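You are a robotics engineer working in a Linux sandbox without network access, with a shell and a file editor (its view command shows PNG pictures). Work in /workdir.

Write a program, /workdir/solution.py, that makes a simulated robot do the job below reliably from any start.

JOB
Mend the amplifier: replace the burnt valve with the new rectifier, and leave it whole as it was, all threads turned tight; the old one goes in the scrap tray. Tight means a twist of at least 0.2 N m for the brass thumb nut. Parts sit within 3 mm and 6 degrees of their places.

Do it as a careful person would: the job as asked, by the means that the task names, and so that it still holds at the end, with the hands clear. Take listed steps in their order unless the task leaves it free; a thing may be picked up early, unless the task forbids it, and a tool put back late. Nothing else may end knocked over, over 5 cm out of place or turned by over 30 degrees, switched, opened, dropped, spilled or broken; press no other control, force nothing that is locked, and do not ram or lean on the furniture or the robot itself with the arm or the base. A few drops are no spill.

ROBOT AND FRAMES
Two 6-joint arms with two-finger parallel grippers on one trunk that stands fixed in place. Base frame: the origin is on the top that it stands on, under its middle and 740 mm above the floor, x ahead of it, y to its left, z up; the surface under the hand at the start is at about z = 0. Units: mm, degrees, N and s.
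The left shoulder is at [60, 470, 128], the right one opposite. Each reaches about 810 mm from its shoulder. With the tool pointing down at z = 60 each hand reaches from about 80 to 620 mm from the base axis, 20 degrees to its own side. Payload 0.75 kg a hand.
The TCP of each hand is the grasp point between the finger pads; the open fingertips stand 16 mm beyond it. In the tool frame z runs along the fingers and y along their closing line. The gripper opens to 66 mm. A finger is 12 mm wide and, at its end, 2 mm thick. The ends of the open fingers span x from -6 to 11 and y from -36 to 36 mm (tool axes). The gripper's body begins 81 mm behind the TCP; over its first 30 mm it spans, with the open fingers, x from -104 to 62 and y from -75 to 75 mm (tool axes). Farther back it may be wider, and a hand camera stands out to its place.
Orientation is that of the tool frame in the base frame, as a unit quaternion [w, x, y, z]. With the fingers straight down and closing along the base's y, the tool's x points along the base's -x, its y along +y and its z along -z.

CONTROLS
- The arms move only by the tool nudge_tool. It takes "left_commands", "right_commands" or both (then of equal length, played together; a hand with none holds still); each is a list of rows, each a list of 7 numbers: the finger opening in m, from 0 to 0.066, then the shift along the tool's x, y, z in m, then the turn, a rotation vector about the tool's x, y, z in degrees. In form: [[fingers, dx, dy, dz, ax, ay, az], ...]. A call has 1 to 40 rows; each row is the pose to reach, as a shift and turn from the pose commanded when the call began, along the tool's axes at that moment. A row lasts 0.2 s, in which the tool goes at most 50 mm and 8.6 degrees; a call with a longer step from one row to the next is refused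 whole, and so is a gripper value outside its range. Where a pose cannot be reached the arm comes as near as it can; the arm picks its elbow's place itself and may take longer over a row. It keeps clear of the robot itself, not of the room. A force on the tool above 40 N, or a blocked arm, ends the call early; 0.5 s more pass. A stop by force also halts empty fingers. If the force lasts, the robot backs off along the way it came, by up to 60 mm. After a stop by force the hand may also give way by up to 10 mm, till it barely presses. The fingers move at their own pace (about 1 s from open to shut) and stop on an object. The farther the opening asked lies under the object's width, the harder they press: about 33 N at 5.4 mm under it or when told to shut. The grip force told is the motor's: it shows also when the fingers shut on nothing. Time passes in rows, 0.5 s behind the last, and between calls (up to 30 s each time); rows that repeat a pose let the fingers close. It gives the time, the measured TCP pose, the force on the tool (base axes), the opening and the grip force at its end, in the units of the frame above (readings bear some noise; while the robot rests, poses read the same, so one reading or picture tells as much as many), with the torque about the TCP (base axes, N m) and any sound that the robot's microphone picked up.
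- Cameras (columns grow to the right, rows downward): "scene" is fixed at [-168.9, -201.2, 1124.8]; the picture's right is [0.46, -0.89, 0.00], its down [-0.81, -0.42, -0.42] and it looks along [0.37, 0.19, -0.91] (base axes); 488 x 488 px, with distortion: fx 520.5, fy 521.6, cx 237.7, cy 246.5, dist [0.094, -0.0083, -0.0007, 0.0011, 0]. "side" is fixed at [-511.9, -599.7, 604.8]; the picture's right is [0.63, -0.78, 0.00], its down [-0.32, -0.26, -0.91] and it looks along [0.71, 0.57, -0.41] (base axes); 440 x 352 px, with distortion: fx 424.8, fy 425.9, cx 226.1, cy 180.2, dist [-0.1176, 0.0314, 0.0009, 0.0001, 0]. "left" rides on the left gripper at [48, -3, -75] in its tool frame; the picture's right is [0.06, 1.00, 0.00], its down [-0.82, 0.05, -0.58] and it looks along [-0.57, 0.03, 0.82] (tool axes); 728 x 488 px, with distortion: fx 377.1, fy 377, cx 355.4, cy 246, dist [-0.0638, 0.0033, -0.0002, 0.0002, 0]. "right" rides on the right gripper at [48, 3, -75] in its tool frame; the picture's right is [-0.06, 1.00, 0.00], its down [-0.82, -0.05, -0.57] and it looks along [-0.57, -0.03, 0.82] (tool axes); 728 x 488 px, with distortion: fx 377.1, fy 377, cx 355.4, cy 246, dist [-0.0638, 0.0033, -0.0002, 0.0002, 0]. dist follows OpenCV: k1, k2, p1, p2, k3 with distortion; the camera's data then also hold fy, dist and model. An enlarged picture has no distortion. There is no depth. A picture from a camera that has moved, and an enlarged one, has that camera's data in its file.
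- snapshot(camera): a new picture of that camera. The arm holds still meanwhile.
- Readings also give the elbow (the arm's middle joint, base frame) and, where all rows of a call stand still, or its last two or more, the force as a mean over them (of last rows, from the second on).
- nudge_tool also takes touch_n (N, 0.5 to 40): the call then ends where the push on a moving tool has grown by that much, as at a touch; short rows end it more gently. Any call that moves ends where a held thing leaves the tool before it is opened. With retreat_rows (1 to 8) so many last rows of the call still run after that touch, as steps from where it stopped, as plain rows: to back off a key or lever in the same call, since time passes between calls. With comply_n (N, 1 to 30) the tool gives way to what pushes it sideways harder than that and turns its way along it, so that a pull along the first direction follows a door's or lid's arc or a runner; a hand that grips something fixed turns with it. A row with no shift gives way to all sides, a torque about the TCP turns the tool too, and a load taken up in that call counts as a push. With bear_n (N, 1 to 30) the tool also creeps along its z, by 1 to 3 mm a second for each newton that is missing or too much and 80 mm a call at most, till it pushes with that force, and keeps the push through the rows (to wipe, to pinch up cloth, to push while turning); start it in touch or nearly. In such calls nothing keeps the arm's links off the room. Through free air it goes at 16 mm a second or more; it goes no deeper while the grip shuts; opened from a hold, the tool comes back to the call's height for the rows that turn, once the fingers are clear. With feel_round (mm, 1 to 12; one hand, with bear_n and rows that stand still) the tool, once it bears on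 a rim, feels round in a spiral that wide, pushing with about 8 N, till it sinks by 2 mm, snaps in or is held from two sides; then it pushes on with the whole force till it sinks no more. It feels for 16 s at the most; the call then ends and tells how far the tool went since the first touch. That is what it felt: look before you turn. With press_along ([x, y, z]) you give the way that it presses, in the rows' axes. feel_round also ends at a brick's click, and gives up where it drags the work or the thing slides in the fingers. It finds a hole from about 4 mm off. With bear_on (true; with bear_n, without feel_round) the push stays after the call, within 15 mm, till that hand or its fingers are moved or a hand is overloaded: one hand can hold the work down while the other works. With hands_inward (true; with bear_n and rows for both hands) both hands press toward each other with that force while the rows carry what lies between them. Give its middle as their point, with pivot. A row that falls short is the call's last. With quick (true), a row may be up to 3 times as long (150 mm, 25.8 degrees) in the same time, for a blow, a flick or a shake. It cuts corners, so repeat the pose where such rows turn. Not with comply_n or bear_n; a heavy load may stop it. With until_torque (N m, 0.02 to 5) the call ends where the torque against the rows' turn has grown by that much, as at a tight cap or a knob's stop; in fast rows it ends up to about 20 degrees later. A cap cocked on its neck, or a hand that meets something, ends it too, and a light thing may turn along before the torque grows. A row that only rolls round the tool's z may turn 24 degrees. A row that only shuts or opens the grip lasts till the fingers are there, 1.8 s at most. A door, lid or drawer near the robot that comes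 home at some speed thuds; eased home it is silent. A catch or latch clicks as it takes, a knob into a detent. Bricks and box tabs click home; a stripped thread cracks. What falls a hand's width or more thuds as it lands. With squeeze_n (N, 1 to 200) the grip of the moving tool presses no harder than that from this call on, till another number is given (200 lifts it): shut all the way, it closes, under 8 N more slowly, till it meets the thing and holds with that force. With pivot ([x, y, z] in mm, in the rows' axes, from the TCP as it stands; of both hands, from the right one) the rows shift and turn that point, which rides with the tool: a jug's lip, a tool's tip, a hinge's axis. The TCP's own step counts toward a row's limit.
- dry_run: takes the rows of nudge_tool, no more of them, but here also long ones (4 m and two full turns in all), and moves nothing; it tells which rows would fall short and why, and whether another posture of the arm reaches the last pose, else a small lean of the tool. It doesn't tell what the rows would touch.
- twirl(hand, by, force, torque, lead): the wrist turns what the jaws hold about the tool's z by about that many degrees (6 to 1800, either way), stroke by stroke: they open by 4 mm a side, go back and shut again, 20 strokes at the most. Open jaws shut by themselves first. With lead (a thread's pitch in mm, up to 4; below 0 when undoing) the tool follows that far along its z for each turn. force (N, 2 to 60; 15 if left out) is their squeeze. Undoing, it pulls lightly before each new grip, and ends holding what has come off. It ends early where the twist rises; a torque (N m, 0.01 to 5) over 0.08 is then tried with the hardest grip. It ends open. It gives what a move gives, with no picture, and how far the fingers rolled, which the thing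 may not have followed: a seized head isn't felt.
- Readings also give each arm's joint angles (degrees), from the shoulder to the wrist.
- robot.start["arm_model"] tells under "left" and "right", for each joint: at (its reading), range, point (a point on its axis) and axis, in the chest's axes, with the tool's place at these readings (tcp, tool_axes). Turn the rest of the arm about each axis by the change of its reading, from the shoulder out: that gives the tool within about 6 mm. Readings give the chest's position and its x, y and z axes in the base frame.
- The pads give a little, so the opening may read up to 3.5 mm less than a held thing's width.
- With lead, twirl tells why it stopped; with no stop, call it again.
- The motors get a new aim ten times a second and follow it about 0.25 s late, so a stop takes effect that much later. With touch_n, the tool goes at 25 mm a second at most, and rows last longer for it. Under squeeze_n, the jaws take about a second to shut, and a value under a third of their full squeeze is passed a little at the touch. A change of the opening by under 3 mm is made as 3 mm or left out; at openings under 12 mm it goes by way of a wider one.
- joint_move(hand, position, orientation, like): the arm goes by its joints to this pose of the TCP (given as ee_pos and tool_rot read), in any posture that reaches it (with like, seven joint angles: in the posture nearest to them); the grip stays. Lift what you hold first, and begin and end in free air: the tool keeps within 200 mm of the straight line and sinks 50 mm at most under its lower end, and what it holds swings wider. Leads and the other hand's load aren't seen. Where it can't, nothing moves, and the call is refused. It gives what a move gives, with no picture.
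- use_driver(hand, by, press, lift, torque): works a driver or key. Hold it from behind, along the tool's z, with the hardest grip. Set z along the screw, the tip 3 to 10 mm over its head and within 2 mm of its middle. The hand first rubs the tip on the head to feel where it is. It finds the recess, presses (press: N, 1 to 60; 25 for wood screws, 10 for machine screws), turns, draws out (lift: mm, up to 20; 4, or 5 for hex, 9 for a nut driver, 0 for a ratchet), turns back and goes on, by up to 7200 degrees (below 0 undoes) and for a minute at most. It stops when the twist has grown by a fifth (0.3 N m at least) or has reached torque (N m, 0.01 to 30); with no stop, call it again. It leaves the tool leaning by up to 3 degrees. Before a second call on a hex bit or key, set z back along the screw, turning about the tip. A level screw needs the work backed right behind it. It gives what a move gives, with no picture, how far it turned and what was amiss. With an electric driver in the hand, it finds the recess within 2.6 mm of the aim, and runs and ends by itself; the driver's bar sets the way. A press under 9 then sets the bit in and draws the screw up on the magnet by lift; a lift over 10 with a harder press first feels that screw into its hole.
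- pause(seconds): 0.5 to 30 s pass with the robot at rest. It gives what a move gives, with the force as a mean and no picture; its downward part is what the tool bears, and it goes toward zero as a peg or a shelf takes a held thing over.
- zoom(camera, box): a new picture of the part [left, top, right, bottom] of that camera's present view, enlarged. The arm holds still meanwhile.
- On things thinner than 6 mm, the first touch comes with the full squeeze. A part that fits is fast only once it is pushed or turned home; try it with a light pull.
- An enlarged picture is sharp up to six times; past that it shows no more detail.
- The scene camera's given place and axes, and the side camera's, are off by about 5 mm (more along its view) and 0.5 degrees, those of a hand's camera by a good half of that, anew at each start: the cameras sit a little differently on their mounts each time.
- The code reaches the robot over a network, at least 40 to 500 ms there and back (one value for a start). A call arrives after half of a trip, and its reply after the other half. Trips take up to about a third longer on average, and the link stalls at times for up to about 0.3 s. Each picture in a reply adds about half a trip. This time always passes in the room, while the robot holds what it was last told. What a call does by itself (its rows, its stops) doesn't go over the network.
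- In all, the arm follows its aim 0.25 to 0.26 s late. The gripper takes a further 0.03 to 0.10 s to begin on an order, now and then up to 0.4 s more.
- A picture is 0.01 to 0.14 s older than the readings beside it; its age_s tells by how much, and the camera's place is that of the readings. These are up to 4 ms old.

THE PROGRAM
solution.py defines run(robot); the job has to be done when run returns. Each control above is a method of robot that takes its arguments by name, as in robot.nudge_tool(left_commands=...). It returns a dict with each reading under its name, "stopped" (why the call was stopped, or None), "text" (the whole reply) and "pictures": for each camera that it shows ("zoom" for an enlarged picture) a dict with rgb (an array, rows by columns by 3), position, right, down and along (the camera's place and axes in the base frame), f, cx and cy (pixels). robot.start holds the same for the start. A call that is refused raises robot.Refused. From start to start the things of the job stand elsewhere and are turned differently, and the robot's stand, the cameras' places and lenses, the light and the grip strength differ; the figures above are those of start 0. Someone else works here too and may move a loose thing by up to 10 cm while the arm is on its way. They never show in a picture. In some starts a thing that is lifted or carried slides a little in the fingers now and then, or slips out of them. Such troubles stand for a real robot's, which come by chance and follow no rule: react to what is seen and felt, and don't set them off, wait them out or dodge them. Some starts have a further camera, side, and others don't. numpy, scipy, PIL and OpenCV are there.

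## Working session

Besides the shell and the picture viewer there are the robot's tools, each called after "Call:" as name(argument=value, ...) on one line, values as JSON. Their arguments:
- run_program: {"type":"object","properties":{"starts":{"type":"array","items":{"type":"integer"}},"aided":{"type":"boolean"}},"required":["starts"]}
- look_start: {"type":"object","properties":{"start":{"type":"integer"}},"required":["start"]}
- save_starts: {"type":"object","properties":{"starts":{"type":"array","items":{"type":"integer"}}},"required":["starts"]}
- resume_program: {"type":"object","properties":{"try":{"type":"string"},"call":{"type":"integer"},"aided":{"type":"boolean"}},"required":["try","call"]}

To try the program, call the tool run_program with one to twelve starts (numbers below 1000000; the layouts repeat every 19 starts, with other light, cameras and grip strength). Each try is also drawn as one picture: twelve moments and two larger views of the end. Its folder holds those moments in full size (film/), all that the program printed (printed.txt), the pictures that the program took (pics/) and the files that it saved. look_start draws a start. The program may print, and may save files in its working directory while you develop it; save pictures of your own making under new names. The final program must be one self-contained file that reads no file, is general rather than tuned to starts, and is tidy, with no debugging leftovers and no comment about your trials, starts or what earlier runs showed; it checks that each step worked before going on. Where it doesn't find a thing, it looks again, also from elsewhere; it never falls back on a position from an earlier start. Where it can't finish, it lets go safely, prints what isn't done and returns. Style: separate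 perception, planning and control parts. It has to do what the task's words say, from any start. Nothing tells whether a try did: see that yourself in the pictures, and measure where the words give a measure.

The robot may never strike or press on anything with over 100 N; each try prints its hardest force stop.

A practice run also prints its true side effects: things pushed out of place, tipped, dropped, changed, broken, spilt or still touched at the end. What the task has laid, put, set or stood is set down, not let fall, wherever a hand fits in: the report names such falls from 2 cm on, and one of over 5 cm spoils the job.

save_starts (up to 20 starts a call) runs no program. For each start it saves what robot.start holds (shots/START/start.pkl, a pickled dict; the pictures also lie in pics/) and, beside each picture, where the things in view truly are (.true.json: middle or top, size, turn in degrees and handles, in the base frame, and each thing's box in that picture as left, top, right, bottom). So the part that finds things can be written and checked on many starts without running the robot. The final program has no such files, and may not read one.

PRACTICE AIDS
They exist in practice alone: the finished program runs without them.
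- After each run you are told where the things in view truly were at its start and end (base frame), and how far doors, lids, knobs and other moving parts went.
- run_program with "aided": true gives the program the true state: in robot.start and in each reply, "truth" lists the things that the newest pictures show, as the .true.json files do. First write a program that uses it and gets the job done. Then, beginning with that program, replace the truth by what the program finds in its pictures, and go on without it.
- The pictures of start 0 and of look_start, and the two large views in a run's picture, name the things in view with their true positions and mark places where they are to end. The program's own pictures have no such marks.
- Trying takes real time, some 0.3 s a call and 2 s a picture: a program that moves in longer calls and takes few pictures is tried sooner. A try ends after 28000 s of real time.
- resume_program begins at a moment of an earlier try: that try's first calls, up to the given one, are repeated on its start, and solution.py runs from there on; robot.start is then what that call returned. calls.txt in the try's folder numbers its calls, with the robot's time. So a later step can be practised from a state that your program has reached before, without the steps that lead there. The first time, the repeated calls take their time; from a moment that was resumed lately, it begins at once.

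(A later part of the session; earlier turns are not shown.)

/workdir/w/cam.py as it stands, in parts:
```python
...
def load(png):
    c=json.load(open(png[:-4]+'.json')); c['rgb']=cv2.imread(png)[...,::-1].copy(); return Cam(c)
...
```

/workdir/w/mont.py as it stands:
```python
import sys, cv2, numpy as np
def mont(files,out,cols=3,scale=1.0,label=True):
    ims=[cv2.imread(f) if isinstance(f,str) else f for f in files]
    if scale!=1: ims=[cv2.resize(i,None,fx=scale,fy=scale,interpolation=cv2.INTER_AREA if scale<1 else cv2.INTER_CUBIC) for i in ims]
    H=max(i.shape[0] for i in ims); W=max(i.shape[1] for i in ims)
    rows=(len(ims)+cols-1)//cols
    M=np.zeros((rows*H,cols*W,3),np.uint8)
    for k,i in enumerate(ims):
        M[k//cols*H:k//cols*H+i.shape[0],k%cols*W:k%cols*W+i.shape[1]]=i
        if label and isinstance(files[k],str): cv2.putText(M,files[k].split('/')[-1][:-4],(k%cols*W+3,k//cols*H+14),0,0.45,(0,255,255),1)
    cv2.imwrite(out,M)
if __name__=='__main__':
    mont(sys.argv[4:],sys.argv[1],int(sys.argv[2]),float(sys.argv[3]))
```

```bash
cd /workdir; cat src/40_arm.py
```

```text
# ======================================================================================
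# Control: one arm
# ======================================================================================

OPEN = 66.0
PLAY = np.array([0.25, 0.42, 0.33, 0.08, 0.03, 0.27])  # how far a moving joint trails its aim


class Arm:
    """An arm that learns from its camera where its hand truly is, and moves by that.

    The true pose is  base @ forward(q + offsets) @ tool.  A Kalman filter keeps the 18
    numbers of offsets, base and tool.  `aim` is the posture that is commanded at present.
    """

    def __init__(self, robot, side, start):
        self.robot, self.side = robot, side
        self.end = 1 if side == "left" else -1
        chest = pose(start["chest position"], np.array(start["chest axes"], float).T)
        self.chain = Chain(start["arm_model"][side], chest)
        self.read(start)
        self.opening = OPEN
        self.rated_mount = inverse(self.read_pose) @ View(start["pictures"][side]).pose
        self.mount = self.rated_mount
        self.bench = np.eye(4)
        self.errors = np.zeros(18)
        self.cov = np.diag(np.array([1.2, 1, 1, 2.5, 2, 2.5, 12, 12, 3, 0.6, 0.6, 2, 1, 1, 1, 0.3, 0.3, 0.3]) ** 2)
        self.aim = self.q.copy()

    # ---- readings and the true pose

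    def read(self, reply):
        w, x, y, z = reply[self.side + "_tool_rot"]
        self.q = np.array(reply[self.side + "_joint angles"], float)[JOINTS]
        self.locate(pose(reply[self.side + "_ee_pos"], Rotation.from_quat([x, y, z, w]).as_matrix()))
        self.force = np.array(reply[self.side + "_force"], float)
        self.torque = np.array(reply[self.side + "_ft_torque"], float)
        self.width = float(reply[self.side + "_grip_width"])
        self.grip_force = float(reply[self.side + "_gripper_force"])
        self.stopped, self.text = reply.get("stopped"), reply.get("text", "")

    def locate(self, read_pose):
        """Refine the joint angles by a reading of the tool's pose."""
        self.read_pose = read_pose
        T, J = self.chain.motion(self.q)
        weight = np.array([1, 1, 1, 0.5, 0.5, 0.5])
        J, miss = J * weight[:, None], difference(read_pose, T) * weight
        self.q = self.q + np.linalg.solve(J.T @ J + np.eye(6), J.T @ miss)

    def base(self, errors):
        foot = pose(carry(self.chain.chest, self.chain.points[0]))
        return inverse(self.bench) @ foot @ step(errors[6:12]) @ inverse(foot)

    def true_pose(self, q, errors=None):
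        errors = self.errors if errors is None else errors
        return self.base(errors) @ self.chain.forward(q + errors[:6]) @ step(errors[12:])

    @property
    def pose(self):
        return self.true_pose(self.q)

    @property
    def place(self):
        return self.pose[:3, 3]

    def joint_places(self, q):
        return carry(self.base(self.errors), self.chain.frames(q + self.errors[:6])[2])

    @property
    def shoulder(self):
        return self.joint_places(self.q)[1]

    def joints_for(self, goal):
        q = self.chain.solve(inverse(self.base(self.errors)) @ goal @ inverse(step(self.errors[12:])))
        return None if q is None else q - self.errors[:6]

    def reach_for(self, goal):
        q = self.joints_for(goal)
        if q is None:
            raise Trouble(f"the {self.side} arm cannot reach {np.round(goal[:3, 3])}")
        return q

    # ---- the hand camera

    def view(self, picture):
        view = View(picture)
        self.locate(view.pose @ inverse(self.rated_mount))
        view = view.at(self.mount)
        for hull in finger_hulls(max(self.width, 0.0)):
            view.hide(hull, 5 * view.focal[0] / 377)
        return view.at(self.pose @ self.mount)

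    def picture(self):
        return self.robot.snapshot(camera=self.side)["pictures"][self.side]

    def look(self):
        self.last_view = self.view(self.picture())
        return self.last_view

    def look_closely(self, point, radius):
        """An enlarged view of what lies within `radius` of a point."""
        whole = self.last_view.at(self.pose @ self.mount)
        middle = whole.pixels(point)
        half = max(radius * whole.focal[0] / max(whole.depth(point), 20.0), whole.height / 12)
        half = min(half, whole.height / 2) * np.array([whole.width / whole.height, 1])
        middle = np.clip(middle, half, np.array([whole.width, whole.height]) - half)
        box = [int(round(v)) for v in np.r_[middle - half, middle + half]]
        return self.view(self.robot.zoom(camera=self.side, box=box)["pictures"]["zoom"])

    def calibrate_mount(self, pictures):
        """Find how the camera truly sits, from the open fingers in its pictures."""
        views = [View(picture).at(self.mount) for picture in pictures]
        fit = fit_edges(views, finger_model(OPEN + 0.05), lambda x: self.mount @ inverse(self.mount @ step(x)),
                        [2.5, 2.5, 3.5, 0.25, 0.25, 0.25], (28, 20, 14, 8, 5, 3, 2))
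        if fit.good(0.6):
            self.mount = self.mount @ step(fit.x)
        return fit.good(0.6)

    def camera_slopes(self):
        back = inverse(self.pose @ self.mount)
        return np.stack([step_of(back @ self.true_pose(self.q, self.errors + 0.01 * e) @ self.mount) / 0.01
                         for e in np.eye(18)], 1)

    def sight(self, model, view=None):
        """Correct the hand's pose by how the amplifier looks; gives the view, or None if it fails."""
        view = self.look() if view is None else view
        drift = np.array([0.02, 0.03, 0.03, 0.06, 0.06, 0.08] + [0.1] * 3 + [0] * 3 + [0.05] * 3 + [0] * 3)
        self.cov = self.cov + np.diag(drift ** 2)
        H, camera = self.camera_slopes(), view.pose
        doubt = H @ self.cov @ H.T
        loose = doubt + np.diag([1.5, 1.5, 1.5, 0.5, 0.5, 0.5]) ** 2

        def place(x):
            return camera @ inverse(camera @ step(x))

        fit = None
        if np.sqrt(np.trace(doubt[3:, 3:])) < 1.5:
            fit = fit_edges([view], model, place, loose, (9, 5, 3, 2))
        if fit is None or not fit.good():
            start = np.r_[0, 0, 0, search_camera_turn(view, model)]
            fit = fit_edges([view], model, place, 4 * loose + np.eye(6), (16, 12, 8, 5, 3, 2), start)
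        self.last_fit = fit
        if not fit.good(count=50):
            return None
        noise = fit.cov + np.diag([0.1, 0.1, 0.1, 0.03, 0.03, 0.03]) ** 2
        gain = self.cov @ H.T @ np.linalg.inv(doubt + noise)
        before, seen = self.errors.copy(), camera @ step(fit.x)
        for _ in range(3):
            miss = step_of(inverse(self.pose @ self.mount) @ seen)
            self.errors = before + gain @ (miss + H @ (self.errors - before))
        self.cov = self.cov - gain @ H @ self.cov
        return view.at(self.pose @ self.mount)

    # ---- moves

    def command(self, steps, openings, **options):
        """One call of rows: each a step from the present command, with an opening."""
        rows = [[float(v) for v in np.r_[np.clip(opening, 0, OPEN) / 1000, x[:3] / 1000, x[3:]]]
                for x, opening in zip(np.array(steps, float), openings)]
        self.read(self.robot.nudge_tool(**{self.side + "_commands": rows}, **options))
        self.opening = openings[-1]
        aim = self.chain.solve(self.chain.forward(self.aim) @ step(steps[-1]))
        self.aim = self.q.copy() if self.stopped or aim is None or "bear_n" in options else aim

    def send(self, aims, opening, **options):
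        """Command the joints through these aims, with as many rows as the row limits ask for."""
        last = self.chain.forward(self.aim)
        back, steps = inverse(last), []
        for aim in map(self.chain.forward, aims):
            d = difference(aim, last)
            count = int(max(np.linalg.norm(d[:3]) / 48, np.linalg.norm(d[3:]) / 8.3)) + 1
            steps += [step_of(back @ blend(last, aim, (i + 1) / count)) for i in range(count)]
            last = aim
        self.command(steps, [opening] * len(steps), **options)

    def route(self, goals, pace, swing, seed=None):
        """Joint angles, a row apart, along straight lines through the goals; None if out of reach."""
        q = self.q if seed is None else seed
        now, path = self.true_pose(q), []
        for goal in goals:
            d = difference(goal, now)
            count = int(np.ceil(max(np.linalg.norm(d[:3]) / pace, np.linalg.norm(d[3:]) / swing, 1e-3)))
            for i in range(count):
                q, before = self.joints_for(blend(now, goal, (i + 1) / count)), q
                if q is None or self.chain.room(q) < min(0, self.chain.room(before)) or abs(q - before).max() > 40:
                    return None
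                path.append(q)
            now = goal
        return path

    def lead(self, path):
        """Aims that lead each joint by its play, so that the hand keeps to the path."""
        aims, lag, q = [], self.aim - self.q, self.q
        for goal in path:
            lag = np.where(abs(goal - q) > 0.025, np.sign(goal - q) * PLAY, lag)
            aims.append(goal + lag)
            q = goal
        return aims, lag

    def follow(self, path, opening=None, **options):
        """Run along a path of joint angles; False if the hand was stopped."""
        opening = self.opening if opening is None else opening
        while path:
            part, path = path[:18], path[18:]
            aims, meant = self.lead(part)
            self.send(aims, opening, **options)
            if self.stopped:
                return False
            lag = self.aim - self.q
            self.aim = self.q + np.where(abs(lag - meant) < PLAY, 0.5 * (lag + meant), meant)
        return True

    def move(self, *goals, pace=35.0, swing=7.0, opening=None, **options):
        path = self.route(goals, pace, swing)
        if path is None:
            raise Trouble(f"the {self.side} arm cannot reach {np.round(goals[-1][:3, 3])}")
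        return self.follow(path, opening, **options)

    def settle(self, goal, tip=(0, 0, 0), within=0.3, twist=0.5):
        """Close in on a pose; `tip` (tool frame) is the point that has to come over its place.

        The big joints stick and slip, so the last millimetres are left to the wrist.
        """
        for _ in range(3):
            d = difference(goal, self.pose)
            if np.linalg.norm(d[:2]) < 2.5 and abs(d[2]) < 2 and np.linalg.norm(d[3:5]) < 1:
                break
            self.move(goal, pace=6.0, swing=3.0)

        def miss(q):
            T = self.true_pose(q)
            return np.r_[(carry(goal, tip) - carry(T, tip))[:2], difference(goal, T)[5]]

        for _ in range(6):
            left = miss(self.q)
            if np.linalg.norm(left[:2]) < within and abs(left[2]) < twist:
                break
            slopes = np.stack([(left - miss(self.q + 0.01 * e)) / 0.01 for e in np.eye(6)[3:]], 1)
            change = np.r_[0, 0, 0, np.linalg.solve(slopes.T @ slopes + 0.01 * np.eye(3), slopes.T @ left)]
            change[5] *= abs(change[5]) > 0.6 * twist
            self.follow([self.q + 0.85 * change] * 2)
        return float(np.linalg.norm(miss(self.q)[:2]))

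    def touch_down(self, goal, start=4.0, depth=7.0, force=4.0):
        """Lower the hand by small steps until it bears on something; gives its height above the goal."""
        self.move(shifted(goal, start * EZ), pace=4.0)
        free = max(self.force[2], 0.0)
        for z in np.arange(start - 1.5, -depth, -1.5):
            self.send(self.lead([self.reach_for(shifted(goal, z * EZ))])[0], self.opening)
            behind_by = self.place[2] - goal[2, 3] - z
            if self.stopped or behind_by > 4.5 or (self.force[2] - free > force and behind_by > 1.0):
                break
        return self.place[2] - goal[2, 3]

    def relax(self):
        """Take the strain off the joints, so that the hand does not spring when it lets go."""
        self.send([self.q] * 2, self.opening)

    def grip(self, opening, squeeze=None):
        options = {} if squeeze is None else {"squeeze_n": squeeze}
        self.command(np.zeros((2, 6)), [opening] * 2, **options)
        return self.width
```

```bash
cd /workdir; cat w/steps.py; echo ------; tail -n +$(($(wc -l < w/steps.py)+1)) w/e.py; echo -----; cat w/build.py w/dev.py w/lib.py
```

```text
def mkroom(robot,A):
    room=Room(); B=pose(-A); T=robot.truth
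    room.put('amp',np.eye(4),[CHASSIS,CAPACITOR]+CORES+BELLS)
    room.put('cage',np.eye(4),[CAGE]+FLANGES)
    room.put('mast foot',B,[((0,0,0),(0,0,100))],50)
    room.put('mast',B@pose((0,0,90),turn([0,-16,0])),[((0,0,0),(0,0,700))],25)
    for e in(1,-1):
        room.put('plate%d'%e,B@pose((60,e*470,0)),[((0,0,0),(0,0,18))],110)
        room.put('drum%d'%e,B@pose((60,e*470,0)),[((0,0,0),(0,0,175))],72)
        room.put('box%d'%e,B@pose((60,e*470,0)),[((-205,-60,0),(0,60,60))])
    t=T['leaflet']; room.put('leaflet',B@pose(np.array(t['centre'])*[1,1,0])@spin(t['yaw']+90)@pose((-96,0,0),turn([0,28,0])),[((0,-210,0),(120,210,300))])
    room.put('tray',B@pose(np.array(T['scrap tray']['centre'])*[1,1,0]),[((-55,-75,0),(55,75,30))])
    room.put('stand',B@pose(np.array(T['valve stand']['centre'])*[1,1,0]),[((-35,-35,0),(35,35,18))])
    return room
def travel(a,T,room,load=None,opening=None):
    pts=hand_points(max(a.width,opening or 0))
    if load is not None: pts=np.vstack([pts,load])
    t=time.time(); p=find_way(a,T,room,pts); t=time.time()-t
    if p is None: raise Trouble('no way')
    print('   way',len(p),'%.1fs'%t); return a.follow(p,opening)
def rollrows(a,seq,**kw): a.command([[0,0,dz,0,0,r] for w,r,dz in seq],[w for w,r,dz in seq],**kw)
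def unscrew(a,amp,robot):
    e=a.end; f=-90*e; z=NUT_SEAT_Z
    T=hand_pose([0,e*112,z+19.5],f-15)
    a.move(shifted(T,[0,0,18]),opening=36); a.settle(shifted(T,[0,0,18]),within=0.8); a.move(T,pace=5)
    for k in range(20):
        T=hand_pose([0,e*112,z+19.5],f-15)
        d=difference(T,a.pose)
        if abs(d[:3]).max()>1.6 or abs(d[5])>3: a.settle(T,within=1.0,twist=2)
        show(a,'open')
        s=[(19,0,0),(19,-15,0),(19,-30,0),(19,-30,0),(31,-30,0),(31,-15,0),(31,0,0)]
        rollrows(a,s*5+s[:4]); z0=a.place[2]; show(a,'strokes'); z=min(z+0.5,59.3)
        rollrows(a,[(19,0,-10)]*2); rise=a.place[2]-z0; print('   pull',k,'rise %.1f'%rise,a.force,a.width,a.stopped)
        if rise>3 and a.force[2]>-8.5: return z0-z
        rollrows(a,[(19,0,10),(19,0,10),(31,0,10),(31,15,10),(31,30,10)])
def put_down(a,T,opening,press=4):
    a.move(shifted(T,[0,0,12]),pace=15); a.move(shifted(T,[0,0,-press]),pace=3); show(a,'down'); a.grip(opening); show(a,'let go'); a.move(shifted(a.pose,[0,0,45]),pace=15)
STIFF=np.array([43.0,265.0,227.0,10.4,37.1,10.4])
def give(a,q,F):
    J=a.chain.motion(q)[1][:3]; return np.degrees(np.degrees(J.T@np.array(F,float))/1000/STIFF)
def load6(robot):
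    A,amp,arms,C,room,rest=restore(robot)
    for a in arms: a.read(robot.start)
    return A,amp,arms,C,room,rest
def lying(c,d,z=14.5):
    ax=unit(heading(d)-0.03*EZ); x=unit(np.cross(ax,EZ)); return pose(np.r_[c[:2],z]-47*ax,np.c_[x,np.cross(ax,x),ax])
def load7(robot):
    A,amp,arms,C,room,rest=restore(robot)
    for a in arms:
        a.read(robot.start)
        if not hasattr(a,'rated_mount'):
            a.read(robot.pause(seconds=1)); a.rated_mount=inverse(a.read_pose)@View(a.picture()).pose
    return A,amp,arms,C,room,rest
LOG=[]
def log(tag,a,v,*more):
    LOG.append((tag,a.robot.pics,v.pose,a.pose,a.width)+more); pickle.dump(LOG,open('log.pkl','wb')); return v
def fit_held(a,v,model,held,spread,reaches=(20,12,8,5,3,2)):
    H=a.pose; v=v.at(v.pose); v.blind=v.blind&False; f=fit_edges([v],model,lambda x:H@step(x)@held,spread,reaches); print('   held fit',f.x,'%.2f'%f.support,f.count,np.sqrt(np.diag(f.cov))); return step(f.x)@held
def sight(a,amp):
    e=a.pose; v=a.sight(amp); print('   sight',v is not None,'%.2f'%a.last_fit.support,a.last_fit.count,difference(a.pose,e)); return a.last_view.at(a.pose@a.mount)
------
def run(robot):
    t0=time.time(); robot=Spy(robot); pics=robot.start['pictures']
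    B=find_amplifier([View(pics[k]) for k in('scene','side') if k in pics]); amp=Amplifier()
    arms=L,R=[Arm(robot,s,robot.start) for s in('left','right')]
    for a in arms: a.bench=B
    room=robot_room(arms); room.put('unknown',np.eye(4),[((-60,-600,0),(400,700,265))])
    for a in arms:
        travel(a,inverse(B)@hand_pose([230,440*a.end,350],0),room)
    room.take('unknown'); room.put('unknown',np.eye(4),[((150,-50,0),(400,700,280)),((-60,-400,0),(150,400,160))])
    P=hand_points(66)
    def look(a,p,d,facing=None):
        T=best_of(look_poses(a,np.array(p,float),d,facing),lambda T:ease(a,[T],room,P,enough=40)); travel(a,T,room)
    for a in arms:
        e=a.end; look(a,[30,60*e,60],330); p=a.picture(); m=a.mount
        print('mount',a.calibrate_mount([pics[a.side],p]),step_of(inverse(m)@a.mount)); a.last_view=a.view(p)
        E=a.pose; v=a.sight(amp,a.last_view); print('first',v is not None,'%.2f'%a.last_fit.support,a.last_fit.count,difference(a.pose,E)); log('amp',a,a.last_view.at(a.pose@a.mount))
        for p,d,f in([([-100,130,0],380,None),([-60,320,0],380,-90),([120,230,0],380,-20),([130,330,0],380,20)] if e>0 else [([100,-280,0],380,20),([-120,-200,0],380,None)]):
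            look(a,p,d,f); log('sweep',a,sight(a,amp))
        travel(a,inverse(B)@hand_pose([230,440*a.end,350],0),room)
    save('s',(amp,arms,room),robot); print('real',time.time()-t0,'end',time.time())
-----
import sys,glob,base64,zlib,pickle
src=''.join(open(f).read() for f in sorted(glob.glob('/workdir/src/*.py')))
if len(sys.argv)>1:
    src+=open('/workdir/w/dev.py').read()
    if len(sys.argv)>2: src+='\nSTATE=%r\n'%base64.b64encode(zlib.compress(open(sys.argv[2],'rb').read()))
    src+=open(sys.argv[1]).read()
open('/workdir/solution.py','w').write(src.rstrip()+'\n')
import ast; ast.parse(src)

# ---------------- dev harness
import pickle, base64, zlib, time
np.set_printoptions(precision=2,suppress=True,linewidth=170)
class Spy:
    def __init__(s,robot): s.r=robot; s.start=robot.start; s.Refused=robot.Refused; s.n=0; s.pics=0; s.truth={}; s.clock=0; s.note(robot.start)
    def note(s,r):
        for t in r.get('truth') or []:
            n=t['name']
            if n=='brass thumb nut': n='nut%+d'%(1 if t['centre'][1]>s.mid() else -1)
            s.truth[n]=t
        s.clock=r.get('clock',s.clock); s.last=r
    def mid(s): return s.truth['valve stand']['centre'][1]-230 if 'valve stand' in s.truth else 10
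    def __getattr__(s,name):
        if name.startswith('__'): raise AttributeError(name)
        def call(**kw):
            r=getattr(s.r,name)(**kw); s.n+=1; s.pics+=name in('snapshot','zoom'); s.note(r); return r
        return call
class _P(pickle.Pickler):
    def persistent_id(s,o): return 'robot' if isinstance(o,Spy) else None
    def reducer_override(s,o):
        if isinstance(o,View):
            d=dict(o.__dict__); d['image']=None; d['blind']=None; return (_mk,('View',),d)
        if type(o).__module__==View.__module__ and not isinstance(o,type) and type(o).__name__ in globals(): return (_mk_,(type(o).__name__,),o.__dict__)
        return NotImplemented
def _mk(n): return object.__new__(globals()[n])
_mk_=_mk
def _enc(o,memo):
    if isinstance(o,Spy): return ('@robot',)
    if type(o).__name__ in globals() and hasattr(o,'__dict__') and not isinstance(o,type):
        if id(o) in memo: return ('@ref',id(o))
        memo[id(o)]=1; d=dict(o.__dict__)
        if isinstance(o,View): d['image']=None; d['blind']=None
        return ('@obj',id(o),type(o).__name__,_enc(d,memo))
    if isinstance(o,dict): return {k:_enc(v,memo) for k,v in o.items()}
    if isinstance(o,list): return [_enc(v,memo) for v in o]
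    if isinstance(o,tuple): return ('@tuple',[_enc(v,memo) for v in o])
    return o
def _dec(o,robot,memo):
    if isinstance(o,tuple):
        if o[0]=='@robot': return robot
        if o[0]=='@ref': return memo[o[1]]
        if o[0]=='@tuple': return tuple(_dec(v,robot,memo) for v in o[1])
        x=memo[o[1]]=_mk(o[2]); x.__dict__.update(_dec(o[3],robot,memo)); return x
    if isinstance(o,dict): return {k:_dec(v,robot,memo) for k,v in o.items()}
    if isinstance(o,list): return [_dec(v,robot,memo) for v in o]
    return o
def save(name,obj,robot):
    pickle.dump((robot.n,robot.truth,_enc(obj,{})),open(name+'.pkl','wb')); print('SAVED',name,'call',robot.n,'clock',robot.clock)
def restore(robot):
    n,t,o=pickle.loads(zlib.decompress(base64.b64decode(STATE))); robot.n=n; robot.truth={**t,**robot.truth}; return _dec(o,robot,{})
def show(a,tag=''):
    T=a.pose; print('%4d'%a.robot.n,tag,a.side[0],T[:3,3],'z',(T[:2,2]*57.3).round(1),'face %.1f'%bearing(-T[:3,0]),'F',a.force,'T',a.torque,'w',a.width,'gf',a.grip_force,a.stopped or '')
def extra(a): return [l for l in a.text.split('\n') if not l.startswith(('left_','right_','chest','clock','left joints','right joints'))]
def tr(robot,name):
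    t=robot.truth.get(name); return None if t is None else (t['centre'],t['yaw'],t['tilt'],t['foot_top_z'])
def fixed_zoom(robot,cam,P,half,start):
    v=View({**start[cam],'rgb':np.zeros(start[cam]['shape'],np.uint8)}); u=v.pixels(P); h=half*v.focal[0]/v.depth(P); hh=np.array([h*v.width/v.height,h]); u=np.clip(u,hh,[v.width,v.height]-hh)
    return robot.zoom(camera=cam,box=[int(x) for x in np.r_[u-hh,u+hh]])
def cams(robot): return {k:{**{a:b for a,b in p.items() if a!='rgb'},'shape':p['rgb'].shape} for k,p in robot.start['pictures'].items()}
import glob,sys,pickle,json,os,time
src=''.join(open(f).read() for f in sorted(glob.glob('/workdir/src/*.py')))+open('/workdir/w/dev.py').read()
exec(compile(src,'src','exec'),globals())
def load_state(f):
    n,t,o=pickle.load(open(f,'rb')); return _dec(o,None,{})
def load_pic(f):
    f=f[:-4] if f.endswith('.png') else f
    d=json.load(open(f+'.json')); d['rgb']=cv2.imread(f+'.png')[:,:,::-1]; return d
def draw(view,model,T,im=None,col=(255,0,255),k=1):
    im=np.ascontiguousarray(view.image.astype(np.uint8)[:,:,::-1]) if im is None else im
    rows,px,n=seen_edges(view,model,T)
    for p in px: cv2.circle(im,(int(p[0]*16),int(p[1]*16)),int(14*k),col,-1,cv2.LINE_AA,4)
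    return im
sys.path.insert(0,'/workdir/w'); from mont import mont
exec(open('/workdir/w/steps.py').read())
class Fake: pass
def layout(s):
    T={}
    for f in glob.glob(f'/workdir/shots/{s}/pics/*.true.json'):
        for t in json.load(open(f))['things']: T[t['name']]=t
    st=pickle.load(open(f'/workdir/shots/{s}/start.pkl','rb')); A=np.r_[T['valve cage']['centre'][:2],0]
    arms=[Arm(None,k,st) for k in('left','right')]
    for a in arms: a.bench=pose(A)
    r=Fake(); r.truth=T; return st,T,A,arms,mkroom(r,A)
def logged(run):
    L=pickle.load(open(f'/workdir/runs/{run}/log.pkl','rb')); fs=sorted([f for f in glob.glob(f'/workdir/runs/{run}/pics/*.png') if not f.split('/')[-1].startswith('000_')],key=lambda f:int(f.split('/')[-1].split('_')[0]))
    pos=[np.array(json.load(open(f[:-4]+'.json'))['f']) for f in fs]
    off=max(range(-1,4),key=lambda o:sum(0<=l[1]+o<len(fs) and (('zoom' in fs[l[1]+o])==('zoom' in l[0])) for l in L)+.1*o)
    out=[]
    for l in L:
        f=fs[l[1]+off]
        v=View(load_pic(f)).at(inverse(l[3])@l[2]); raw=v.at(l[2])
        for h in finger_hulls(max(l[4],0)): v.hide(h,5*v.focal[0]/377)
        v=v.at(l[2]); v.raw=raw; v.hand=l[3]; v.tag=l[0]; v.more=l[5:]; v.file=f; out.append(v)
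    return out
```

```bash
cd /workdir; ls runs/022_start1 runs/022_start1/pics; cat runs/022_start1/printed.txt | head -60; python3 - <<'E'
import json
d=json.load(open('/workdir/shots/1/pics/000_scene.true.json'))
for t in d['things']: print(t)
E
python3 w/mont.py w/m1.png 2 1.0 $(ls runs/022_start1/pics/*.png | grep -v 000_ | head -6)
```

```text
runs/022_start1:
calls.txt
film
film.png
log.pkl
pics
printed.txt
s.pkl
solution.py

runs/022_start1/pics:
000_left.json
000_left.png
000_right.json
000_right.png
000_scene.json
000_scene.png
000_side.json
000_side.png
006_left.json
006_left.png
008_left.json
008_left.png
011_left.json
011_left.png
013_left.json
013_left.png
015_left.json
015_left.png
019_right.json
019_right.png
022_right.json
022_right.png
024_right.json
024_right.png
   way 9 0.1s
   way 12 0.1s
   way 11 0.1s
mount True [-0.23 -0.78  0.91  0.08  0.29 -0.09]
first True 0.66 321 [ 9.17 -0.69 -0.79  1.35  3.14  0.89]
   way 4 0.0s
   sight True 0.94 395 [ 2.11  2.88 -1.61  0.32  0.07 -0.08]
   way 10 0.1s
   sight True 0.95 123 [ 1.55  0.87  0.21  0.09 -0.63  0.08]
   way 8 0.0s
   sight True 0.81 177 [ 0.5  -0.51  0.38 -0.1   0.   -0.06]
   way 6 0.0s
   sight False 1.00 22 [ 0.11 -0.22  0.09 -0.03 -0.01 -0.02]
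   way 3 0.0s
   way 15 0.1s
mount True [ 1.75  0.08  0.2   0.08 -0.03 -0.11]
first True 0.63 306 [11.78 -6.57  3.79 -3.92 -1.84  0.43]
   way 9 0.0s
   sight True 0.84 176 [ 6.32 -0.96  1.31  0.58  0.21  0.15]
   way 11 0.1s
   sight True 0.94 304 [-0.01 -3.39 -0.6   0.35  1.2   0.03]
   way 14 0.1s
SAVED s call 20 clock 41.1
real 62.79777956008911 end 1798226237.4746478
{'name': 'valve cage', 'centre': [115.0, 60.0, 103.0], 'size': [254.0, 54.0, 106.0], 'yaw': -90.0, 'tilt': 0, 'foot_top_z': [50.0, 156.0], 'box': [198, 237, 307, 307]}
{'name': 'output valve', 'centre': [115.0, 14.0, 99.0], 'size': [30.0, 30.0, 94.0], 'yaw': -90.0, 'tilt': 0, 'foot_top_z': [52.0, 146.0]}
{'name': 'rectifier', 'centre': [-26.0, 171.0, 14.0], 'size': [30.0, 30.0, 94.0], 'yaw': 85.0, 'tilt': 93, 'foot_top_z': [-8.0, 37.0], 'box': [166, 294, 194, 333]}
{'name': 'brass thumb nut', 'centre': [115.0, 172.0, 60.0], 'size': [26.0, 26.0, 13.0], 'yaw': -90.0, 'tilt': 0, 'foot_top_z': [53.0, 66.0], 'box': [202, 247, 213, 260]}
{'name': 'brass thumb nut', 'centre': [115.0, -52.0, 60.0], 'size': [26.0, 26.0, 13.0], 'yaw': -90.0, 'tilt': 0, 'foot_top_z': [53.0, 66.0], 'box': [293, 291, 304, 303]}
{'name': 'burnt valve', 'centre': [115.0, 60.0, 99.0], 'size': [30.0, 30.0, 94.0], 'yaw': -90.0, 'tilt': 0, 'foot_top_z': [52.0, 146.0]}
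{'name': 'amp scrap', 'top': [215.0, -220.0, 4.0], 'size': [144.0, 104.0], 'yaw': -90.0}
{'name': 'leaflet', 'centre': [367.0, 414.0, 133.0], 'size': [420.0, 193.0, 265.0], 'yaw': -87.0, 'tilt': 0, 'foot_top_z': [0.0, 265.0], 'box': [72, 15, 254, 195]}
{'name': 'amplifier chassis', 'centre': [155.0, 60.0, 56.0], 'size': [280.0, 170.0, 112.0], 'yaw': -90.0, 'tilt': 0, 'foot_top_z': [0.0, 112.0], 'box': [188, 204, 332, 325]}
{'name': 'scrap tray', 'centre': [215.0, -220.0, 15.0], 'size': [150.0, 110.0, 30.0], 'yaw': -90.0, 'tilt': 0, 'foot_top_z': [0.0, 30.0], 'box': [343, 258, 425, 330]}
{'name': 'valve stand', 'centre': [185.0, 290.0, 9.0], 'size': [70.0, 70.0, 18.0], 'yaw': -90.0, 'tilt': 0, 'foot_top_z': [0.0, 18.0], 'box': [156, 193, 198, 233]}
{'name': 'valve socket carton', 'centre': [465.0, -400.0, 40.0], 'size': [160.0, 110.0, 80.0], 'yaw': -94.0, 'tilt': 0, 'foot_top_z': [0.0, 80.0], 'box': [456, 186, 491, 255]}
```

View /workdir/w/m1.png

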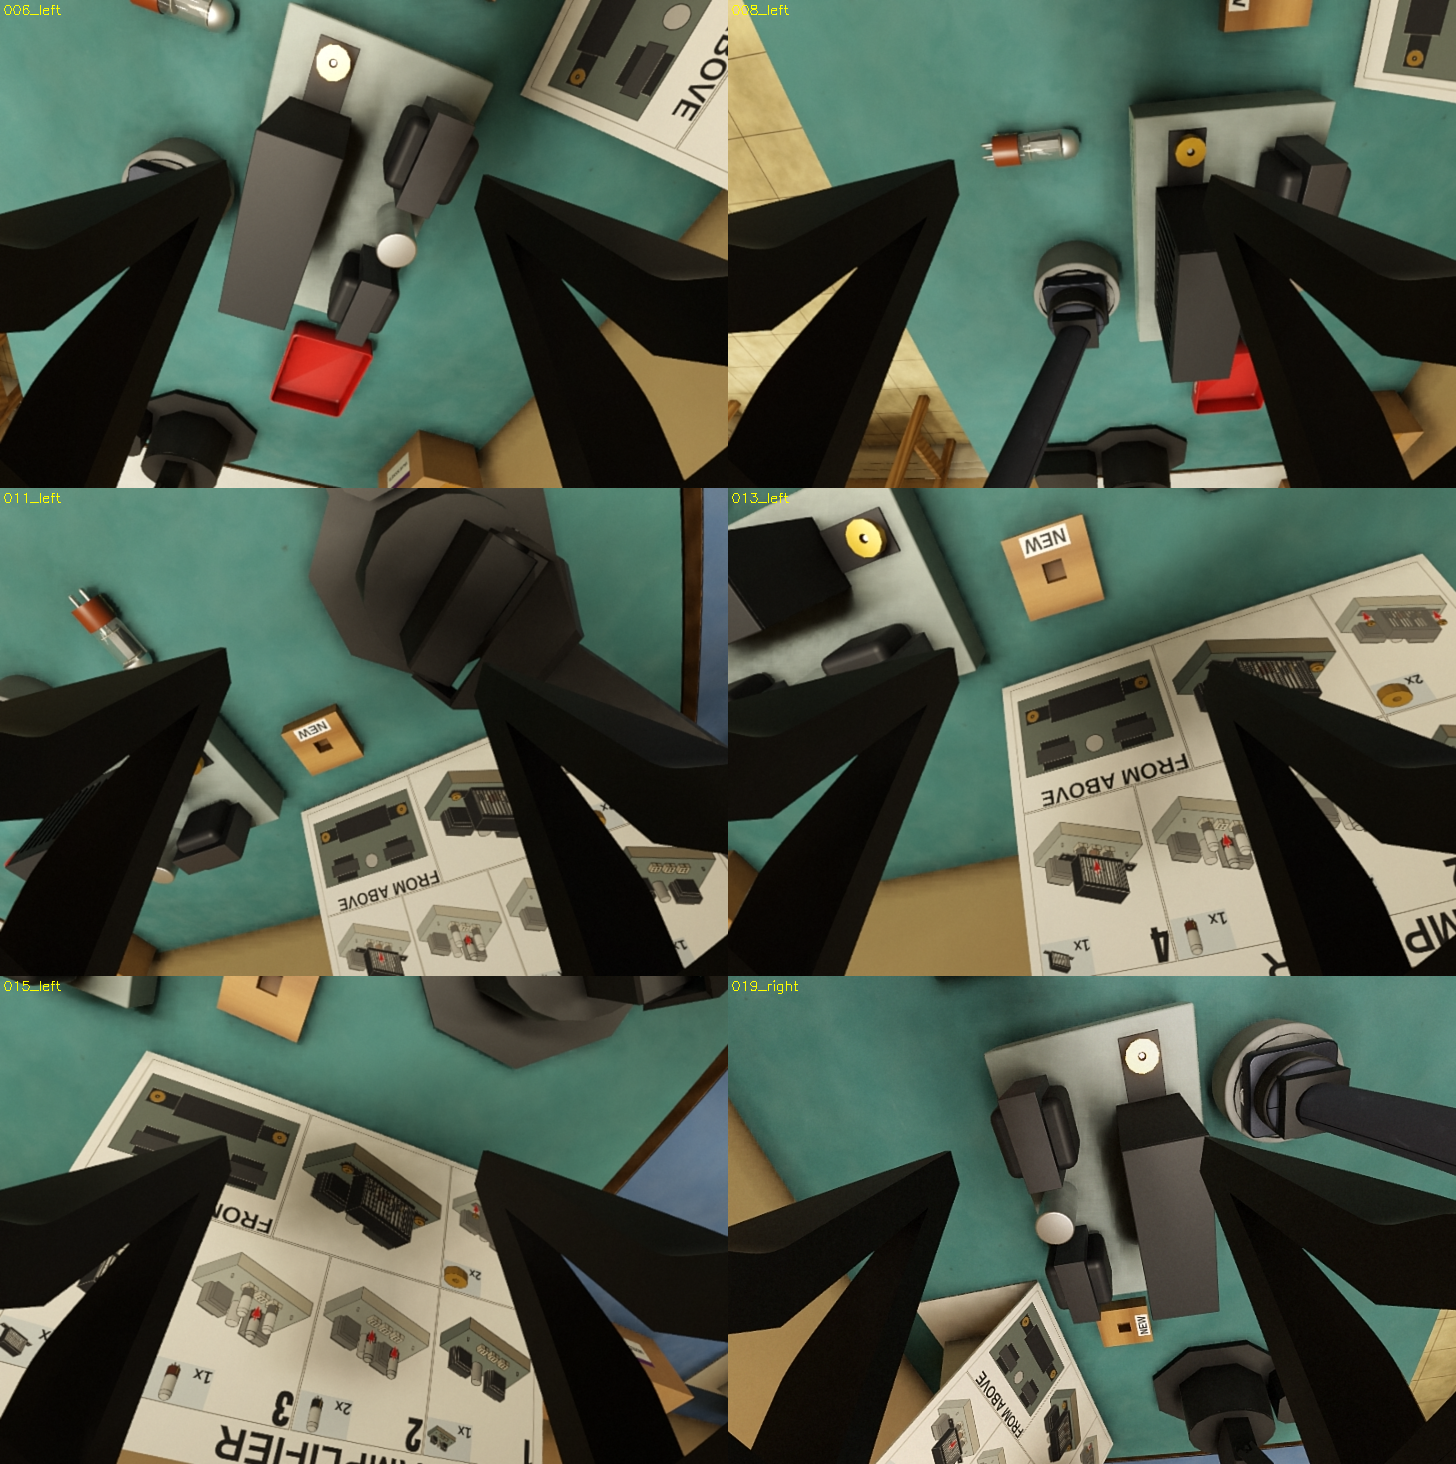

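```bash
cd /workdir; for r in 014 015 016 017; do echo "=== $r"; awk '/^def run\(robot\)/{f=1} f' runs/${r}_start0/solution.py | cut -c1-260; done
```

```text
=== 014
def run(robot):
    robot=Spy(robot); A,amp,arms,C=restore(robot); L,R=arms
    for a in arms: a.read(robot.start); a.aim=a.q.copy()
    room=mkroom(robot,A)
    rest={a:hand_pose(np.array([230,a.end*440,320])-A,0) for a in arms}
    for a in arms: a.move(shifted(a.pose,[0,a.end*50,60]))
    travel(L,rest[L],room)
    for a,spot in((R,[-20,-215,0]),(L,[-20,330,0])):
        e=a.end
        travel(a,hand_pose([0,e*112,110],-90*e),room); print(a.sight(amp) is not None)
        h=unscrew(a,amp,robot); print('h',h); del amp.nuts[e]
        a.move(shifted(a.pose,[0,0,15]),pace=8); a.look(); a.look_closely(a.place-[0,0,10],28)
        T=hand_pose(np.array(spot)+[0,0,h],-90*e); travel(a,shifted(T,[0,0,40]),room); put_down(a,T,45); a.look(); print(tr(robot,'nut%+d'%e))
        if e==1: 
            travel(a,hand_pose([0,112,105],-90),room); a.look(); a.look_closely([0,112,55],25)
        travel(a,rest[a],room)
    save('s5',(A,amp,arms,C,room,{a.side:T for a,T in rest.items()}),robot)
    a=R; T=hand_pose([0,0,143],90)
    travel(a,shifted(T,[0,-40,90]),room,opening=66); print(a.sight(amp) is not None,a.last_fit.support)
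    a.move(shifted(T,[0,0,45])); print(a.sight(amp) is not None,a.last_fit.support); a.settle(shifted(T,[0,0,45]),within=0.6); a.move(T,pace=8); a.settle(T,within=0.8); show(a,'at cage')
    a.grip(0); show(a,'grip'); a.look()
    a.move(shifted(a.pose,[0,0,20]),pace=4); show(a,'up'); a.move(shifted(T,[0,0,108]),pace=10); show(a,'up'); a.look(); print(tr(robot,'valve cage'))
    amp.caged=False; room.take('cage'); room.put('valves',np.eye(4),[((0,y,50),(0,y,146)) for y in(-46,0,46)],15)
    load=carry(inverse(T),np.vstack([box_points(b) for b in [CAGE]+FLANGES]))
    P=hand_pose([-250,-200,93],90); travel(a,shifted(P,[0,0,30]),room,load); put_down(a,P,66); a.look(); print(tr(robot,'valve cage'))
    room.put('cage',P@inverse(T),[CAGE]+FLANGES)
    save('s6',(A,amp,arms,C,room,{a.side:T for a,T in rest.items()}),robot)
    for T in(hand_pose([-60,-120,190],60,10),hand_pose([-80,-10,170],0,10),hand_pose([0,-40,210],90)):
        travel(a,T,room); print(a.sight(amp) is not None,a.last_fit.support); a.look_closely([0,0,90],70)
=== 015
def run(robot):
    robot=Spy(robot); A,amp,arms,C,room,rest=load6(robot); L,R=arms; a=R
    T=hand_pose([0,0,122],75,25)
    travel(a,shifted(T,[0,0,55]),room,opening=46); print(a.sight(amp) is not None,a.last_fit.support)
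    a.settle(shifted(T,[0,0,45]),within=0.8); a.move(T,pace=8); a.settle(T,within=0.6); show(a,'at valve')
    a.grip(0); show(a,'grip'); a.look(); T0=a.pose
    F=0
    for k in range(30):
        rise=a.place[2]-T0[2,3]
        if rise>13: break
        q=a.joints_for(shifted(T0,[0,0,rise+1])); F+=2.5
        a.send([q+give(a,q,[0,0,F])]*2,0); show(a,'pull %.0f'%F); print(extra(a)) if extra(a) else 0
    a.move(shifted(T0,[0,0,40]),pace=10); show(a,'out'); a.look(); print(tr(robot,'burnt valve'))
    V=inverse(T0)@pose([0,0,52]); load=carry(V,box_points(((-15,-15,0),(15,15,94))))
    room.put('valves',np.eye(4),[((0,y,50),(0,y,146)) for y in(-46,46)],15)
    a.move(shifted(T0,[0,0,105]))
    P=hand_pose([100,-280,0],-90,-35); P=shifted(P,[100,-280,0]-carry(P@V,[0,0,47])*[1,1,0]); P=shifted(P,[0,0,4+9-(P@V)[2,3]])
    travel(a,shifted(P,[0,0,35]),room,load); a.look(); a.move(shifted(P,[0,0,3]),pace=8); show(a,'above'); 
    a.grip(0,8); show(a,'light'); z=a.place[2]
    for zz in np.arange(z-5,22,-5):
        a.move(shifted(P,[0,0,zz-P[2,3]]),pace=4); show(a,'lay')
    a.look(); print(tr(robot,'burnt valve')); a.grip(44,200); a.move(shifted(a.pose,[0,0,60])); a.look(); print(tr(robot,'burnt valve'))
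    save('s7',(A,amp,arms,C,room,rest),robot)
    log=[]
    for T in(hand_pose([-40,-10,170],0,0),hand_pose([0,-10,200],70,0),hand_pose([-90,-60,120],40,20),hand_pose([-10,0,165],0,-20)):
        travel(a,T,room,opening=66); v=a.sight(amp); print(v is not None,a.last_fit.support); z=a.look_closely([0,0,63],28); log.append((robot.n,v.pose,z.pose))
    pickle.dump(log,open('log.pkl','wb'))
=== 016
def run(robot):
    robot=Spy(robot); A,amp,arms,C,room,rest=load7(robot); L,R=arms; amp.valves={-1,1}
    room.put('nuts',np.eye(4),[((-20,y,0),(-20,y,13)) for y in(-215,330)],13)
    travel(R,rest[1] if not isinstance(rest,dict) else rest[R.side],room)
    a=L; r=robot.truth['rectifier']; V=lying(np.array(r['centre'])-A,r['yaw']-90)
    travel(a,hand_pose([-40,230,170],-70,10),room); sight(a,amp)
    P={o:hand_points(o) for o in(42,35,60)}
    def rate(g):
        if carry(inverse(V)@g[0],HAND_BODY)[:,2].min()<12: return -1
        return ease(a,[g[0],backed(g[0],35),shifted(g[0],40*EZ)],room,P[g[1]],floor=False,enough=10)
    g=best_of(lying_grips(V,(35,25,45,15)),rate); K=inverse(V)@g[0]
    travel(a,backed(g[0],50),room,opening=66); v=log('above',a,sight(a,amp))
    f=fit_edges([v],valve_model,lambda x:V@step(x),[6,6,6,6,6,.01],(30,20,12,8,5,3,2)); V=V@step(f.x); print('valve',f.support,carry(V,[0,0,47]),V[:3,2]*57.3)
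    T=V@K
    a.move(backed(T,25),opening=g[1],pace=12); a.settle(backed(T,25),within=0.8); a.move(T,pace=5); show(a,'at'); print(difference(T,a.pose))
    a.grip(0); show(a,'grip'); G=inverse(a.pose)@V; log('grip',a,a.look())
    a.move(shifted(a.pose,45*EZ),pace=12); v=log('lifted',a,a.look()); G=fit_held(a,v,valve_model,G,[4,1,4,2,8,2]); print(tr(robot,'rectifier'))
    def rate2(U):
        H=U@inverse(G); f=bearing(U[:3,3]-a.shoulder)
        return min(ease(a,[H,shifted(H,30*EZ),backed(H,70)],room,P[60],floor=False,enough=12), ease(a,[hand_pose(U[:3,3]+z*EZ,f+d) for z,d in((72,0),(140,0),(72,120),(72,-120))],room,P[60]))
    U=best_of(upright_places(a,room,G),rate2); print(U)
    travel(a,shifted(U@inverse(G),25*EZ),room,carry(G,VALVE_POINTS)); show(a,'over'); v=log('over',a,sight(a,amp)); G=fit_held(a,v,valve_model,G,[4,1,4,2,8,2]); print(tr(robot,'rectifier'),carry(a.pose@G,[0,0,47])+A,(a.pose@G)[:3,2]*57.3)
    H=U@inverse(G); a.move(shifted(H,8*EZ),pace=6); a.move(shifted(H,8*EZ)); 
    save('s8',(A,amp,arms,C,room,rest),robot); pickle.dump((G,U),open('gu.pkl','wb')); print(repr(G.tolist()),repr(U.tolist()))
    for z in(6,4,2,0,-2,-4):
        a.move(shifted(H,z*EZ),pace=2); print(z,(a.pose@G)[:3,3],(a.pose@G)[:3,2]*57.3,a.force)
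    log('down',a,a.look()); print(tr(robot,'rectifier'))
    a.grip(0,3); show(a,'light'); a.grip(34); show(a,'34'); log('open',a,a.look()); print(tr(robot,'rectifier'))
    a.grip(60,200); a.move(backed(a.pose,70),pace=12); log('back',a,a.look()); print(tr(robot,'rectifier'))
    f0=bearing(U[:3,3]-a.shoulder)
    room.put('rect',U,[((0,0,0),(0,0,94))],15)
    for d in(0,120,-120):
        T=hand_pose(U[:3,3]+125*EZ-45*heading(f0+d),f0+d)
        try: travel(a,T,room,opening=66)
        except Trouble as e: print(e); continue
        log('round',a,sight(a,amp)); log('zoom',a,a.look_closely(carry(U,[0,0,35]),45))
    print(tr(robot,'rectifier'))
    save('s9',(A,amp,arms,C,room,rest),robot)
=== 017
def run(robot):
    robot=Spy(robot); A,amp,arms,C,room,rest=load7(robot); L,R=arms; a=L
    U=pose([-118,151,0]); a.look(); v=log('zoom',a,a.look_closely(carry(U,[0,0,40]),50))
    f=fit_edges([v],valve_model,lambda x:U@step(x),[5,5,3,.5,.5,.01],(30,20,12,8,5,3)); U=U@step(f.x*[1,1,1,0,0,0]); b=stripe_bearing(v,U); print(f.support,U[:3,3],b)
    U=U@spin(b+180); room.take('rect'); P=hand_points(40)
    def rate(T):
        H=U@inverse(SEATED)@T
        return min(ease(a,[T,shifted(T,25*EZ),shifted(T,[-55,0,28])],room,P,enough=4),ease(a,[H,shifted(H,50*EZ)],room,P))
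    T=best_of(socket_grips(a),rate); print(bearing(-T[:3,0]),T[:3,2]*57.3,rate(T),a.joints_for(T))
    room.put('rect',U,[((0,0,0),(0,0,94))],15); H=U@inverse(SEATED)@T
    travel(a,shifted(H,50*EZ),room,opening=50); sight(a,amp); v=log('zoom',a,a.look_closely(carry(U,[0,0,50]),45))
    f=fit_edges([v],valve_model,lambda x:U@step(x),[3,3,2,.5,.5,.01],(30,20,12,8,5,3)); U=U@step(f.x*[1,1,1,0,0,0]); b=stripe_bearing(v,U); print(f.support,U[:3,3],b)
    if b is not None: U=U@spin(b+180)
    H=U@inverse(SEATED)@T; a.move(H,pace=8); print(a.settle(H,within=0.4)); show(a,'at'); log('at',a,a.look())
    a.grip(0,8); a.grip(0,200); show(a,'grip'); G=inverse(a.pose)@U; room.take('rect'); print(tr(robot,'rectifier'))
    a.move(shifted(a.pose,30*EZ),pace=12); log('held',a,a.look()); v=log('zoom',a,a.look_closely(carry(a.pose@G,[0,0,55]),40)); G=fit_held(a,v,valve_model,G,[2,1,2,1.5,3,.01],(24,16,10,6,4)); print(stripe_bearing(v,a.pose@G),tr(robot,'rectifier'))
    T=SEATED@inverse(G)
    travel(a,shifted(T,[-55,0,28]),room,carry(G,VALVE_POINTS)); log('front',a,sight(a,amp))
    a.move(shifted(T,[0,0,24]),pace=12); a.settle(shifted(T,19*EZ),G[:3,3],within=0.8); log('hover',a,sight(a,amp))
    v=log('zoom',a,a.look_closely(carry(a.pose@G,[0,0,45]),45)); G=fit_held(a,v,valve_model,G,[2,1,2,1.5,3,.01],(24,16,10,6,4)); print(stripe_bearing(v,a.pose@G))
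    T=SEATED@inverse(G); print(a.settle(shifted(T,16*EZ),G[:3,3],within=0.3))
    def st(tag): V=a.pose@G; print(robot.n,tag,V[:3,3],V[:2,2]*57.3,'yaw %.1f'%bearing(V[:3,0]),a.force,extra(a))
    st('ready'); a.look(); print(tr(robot,'rectifier')); a.G=G
    save('s10',(A,amp,arms,C,room,rest),robot)
    for z in(13,10,7):
        a.move(shifted(T,z*EZ),pace=2); st(z)
    log('in',a,a.look()); print(tr(robot,'rectifier'))
    for F in(3,6,9,12,15,18,21,24,27,30):
        z=(a.pose@G)[2,3]
        q=a.joints_for(shifted(T,max(z-52-1,-1)*EZ)); a.send([q+give(a,q,[0,0,-F])]*2,0); st(F)
    log('pushed',a,a.look()); print(tr(robot,'rectifier'))
    a.send([a.q]*3,0); st('relaxed'); a.grip(36); st('open'); a.move(shifted(a.pose,50*EZ),pace=10); log('after',a,sight(a,amp)); print(tr(robot,'rectifier'))
    amp.valves={-1,0,1}; room.put('valves',np.eye(4),[((0,y,50),(0,y,146)) for y in(-46,0,46)],15)
    travel(a,hand_pose([-80,20,110],-15,25),room,opening=66); log('check',a,sight(a,amp)); log('zoom',a,a.look_closely([0,0,75],35))
    save('s11',(A,amp,arms,C,room,rest),robot)
```

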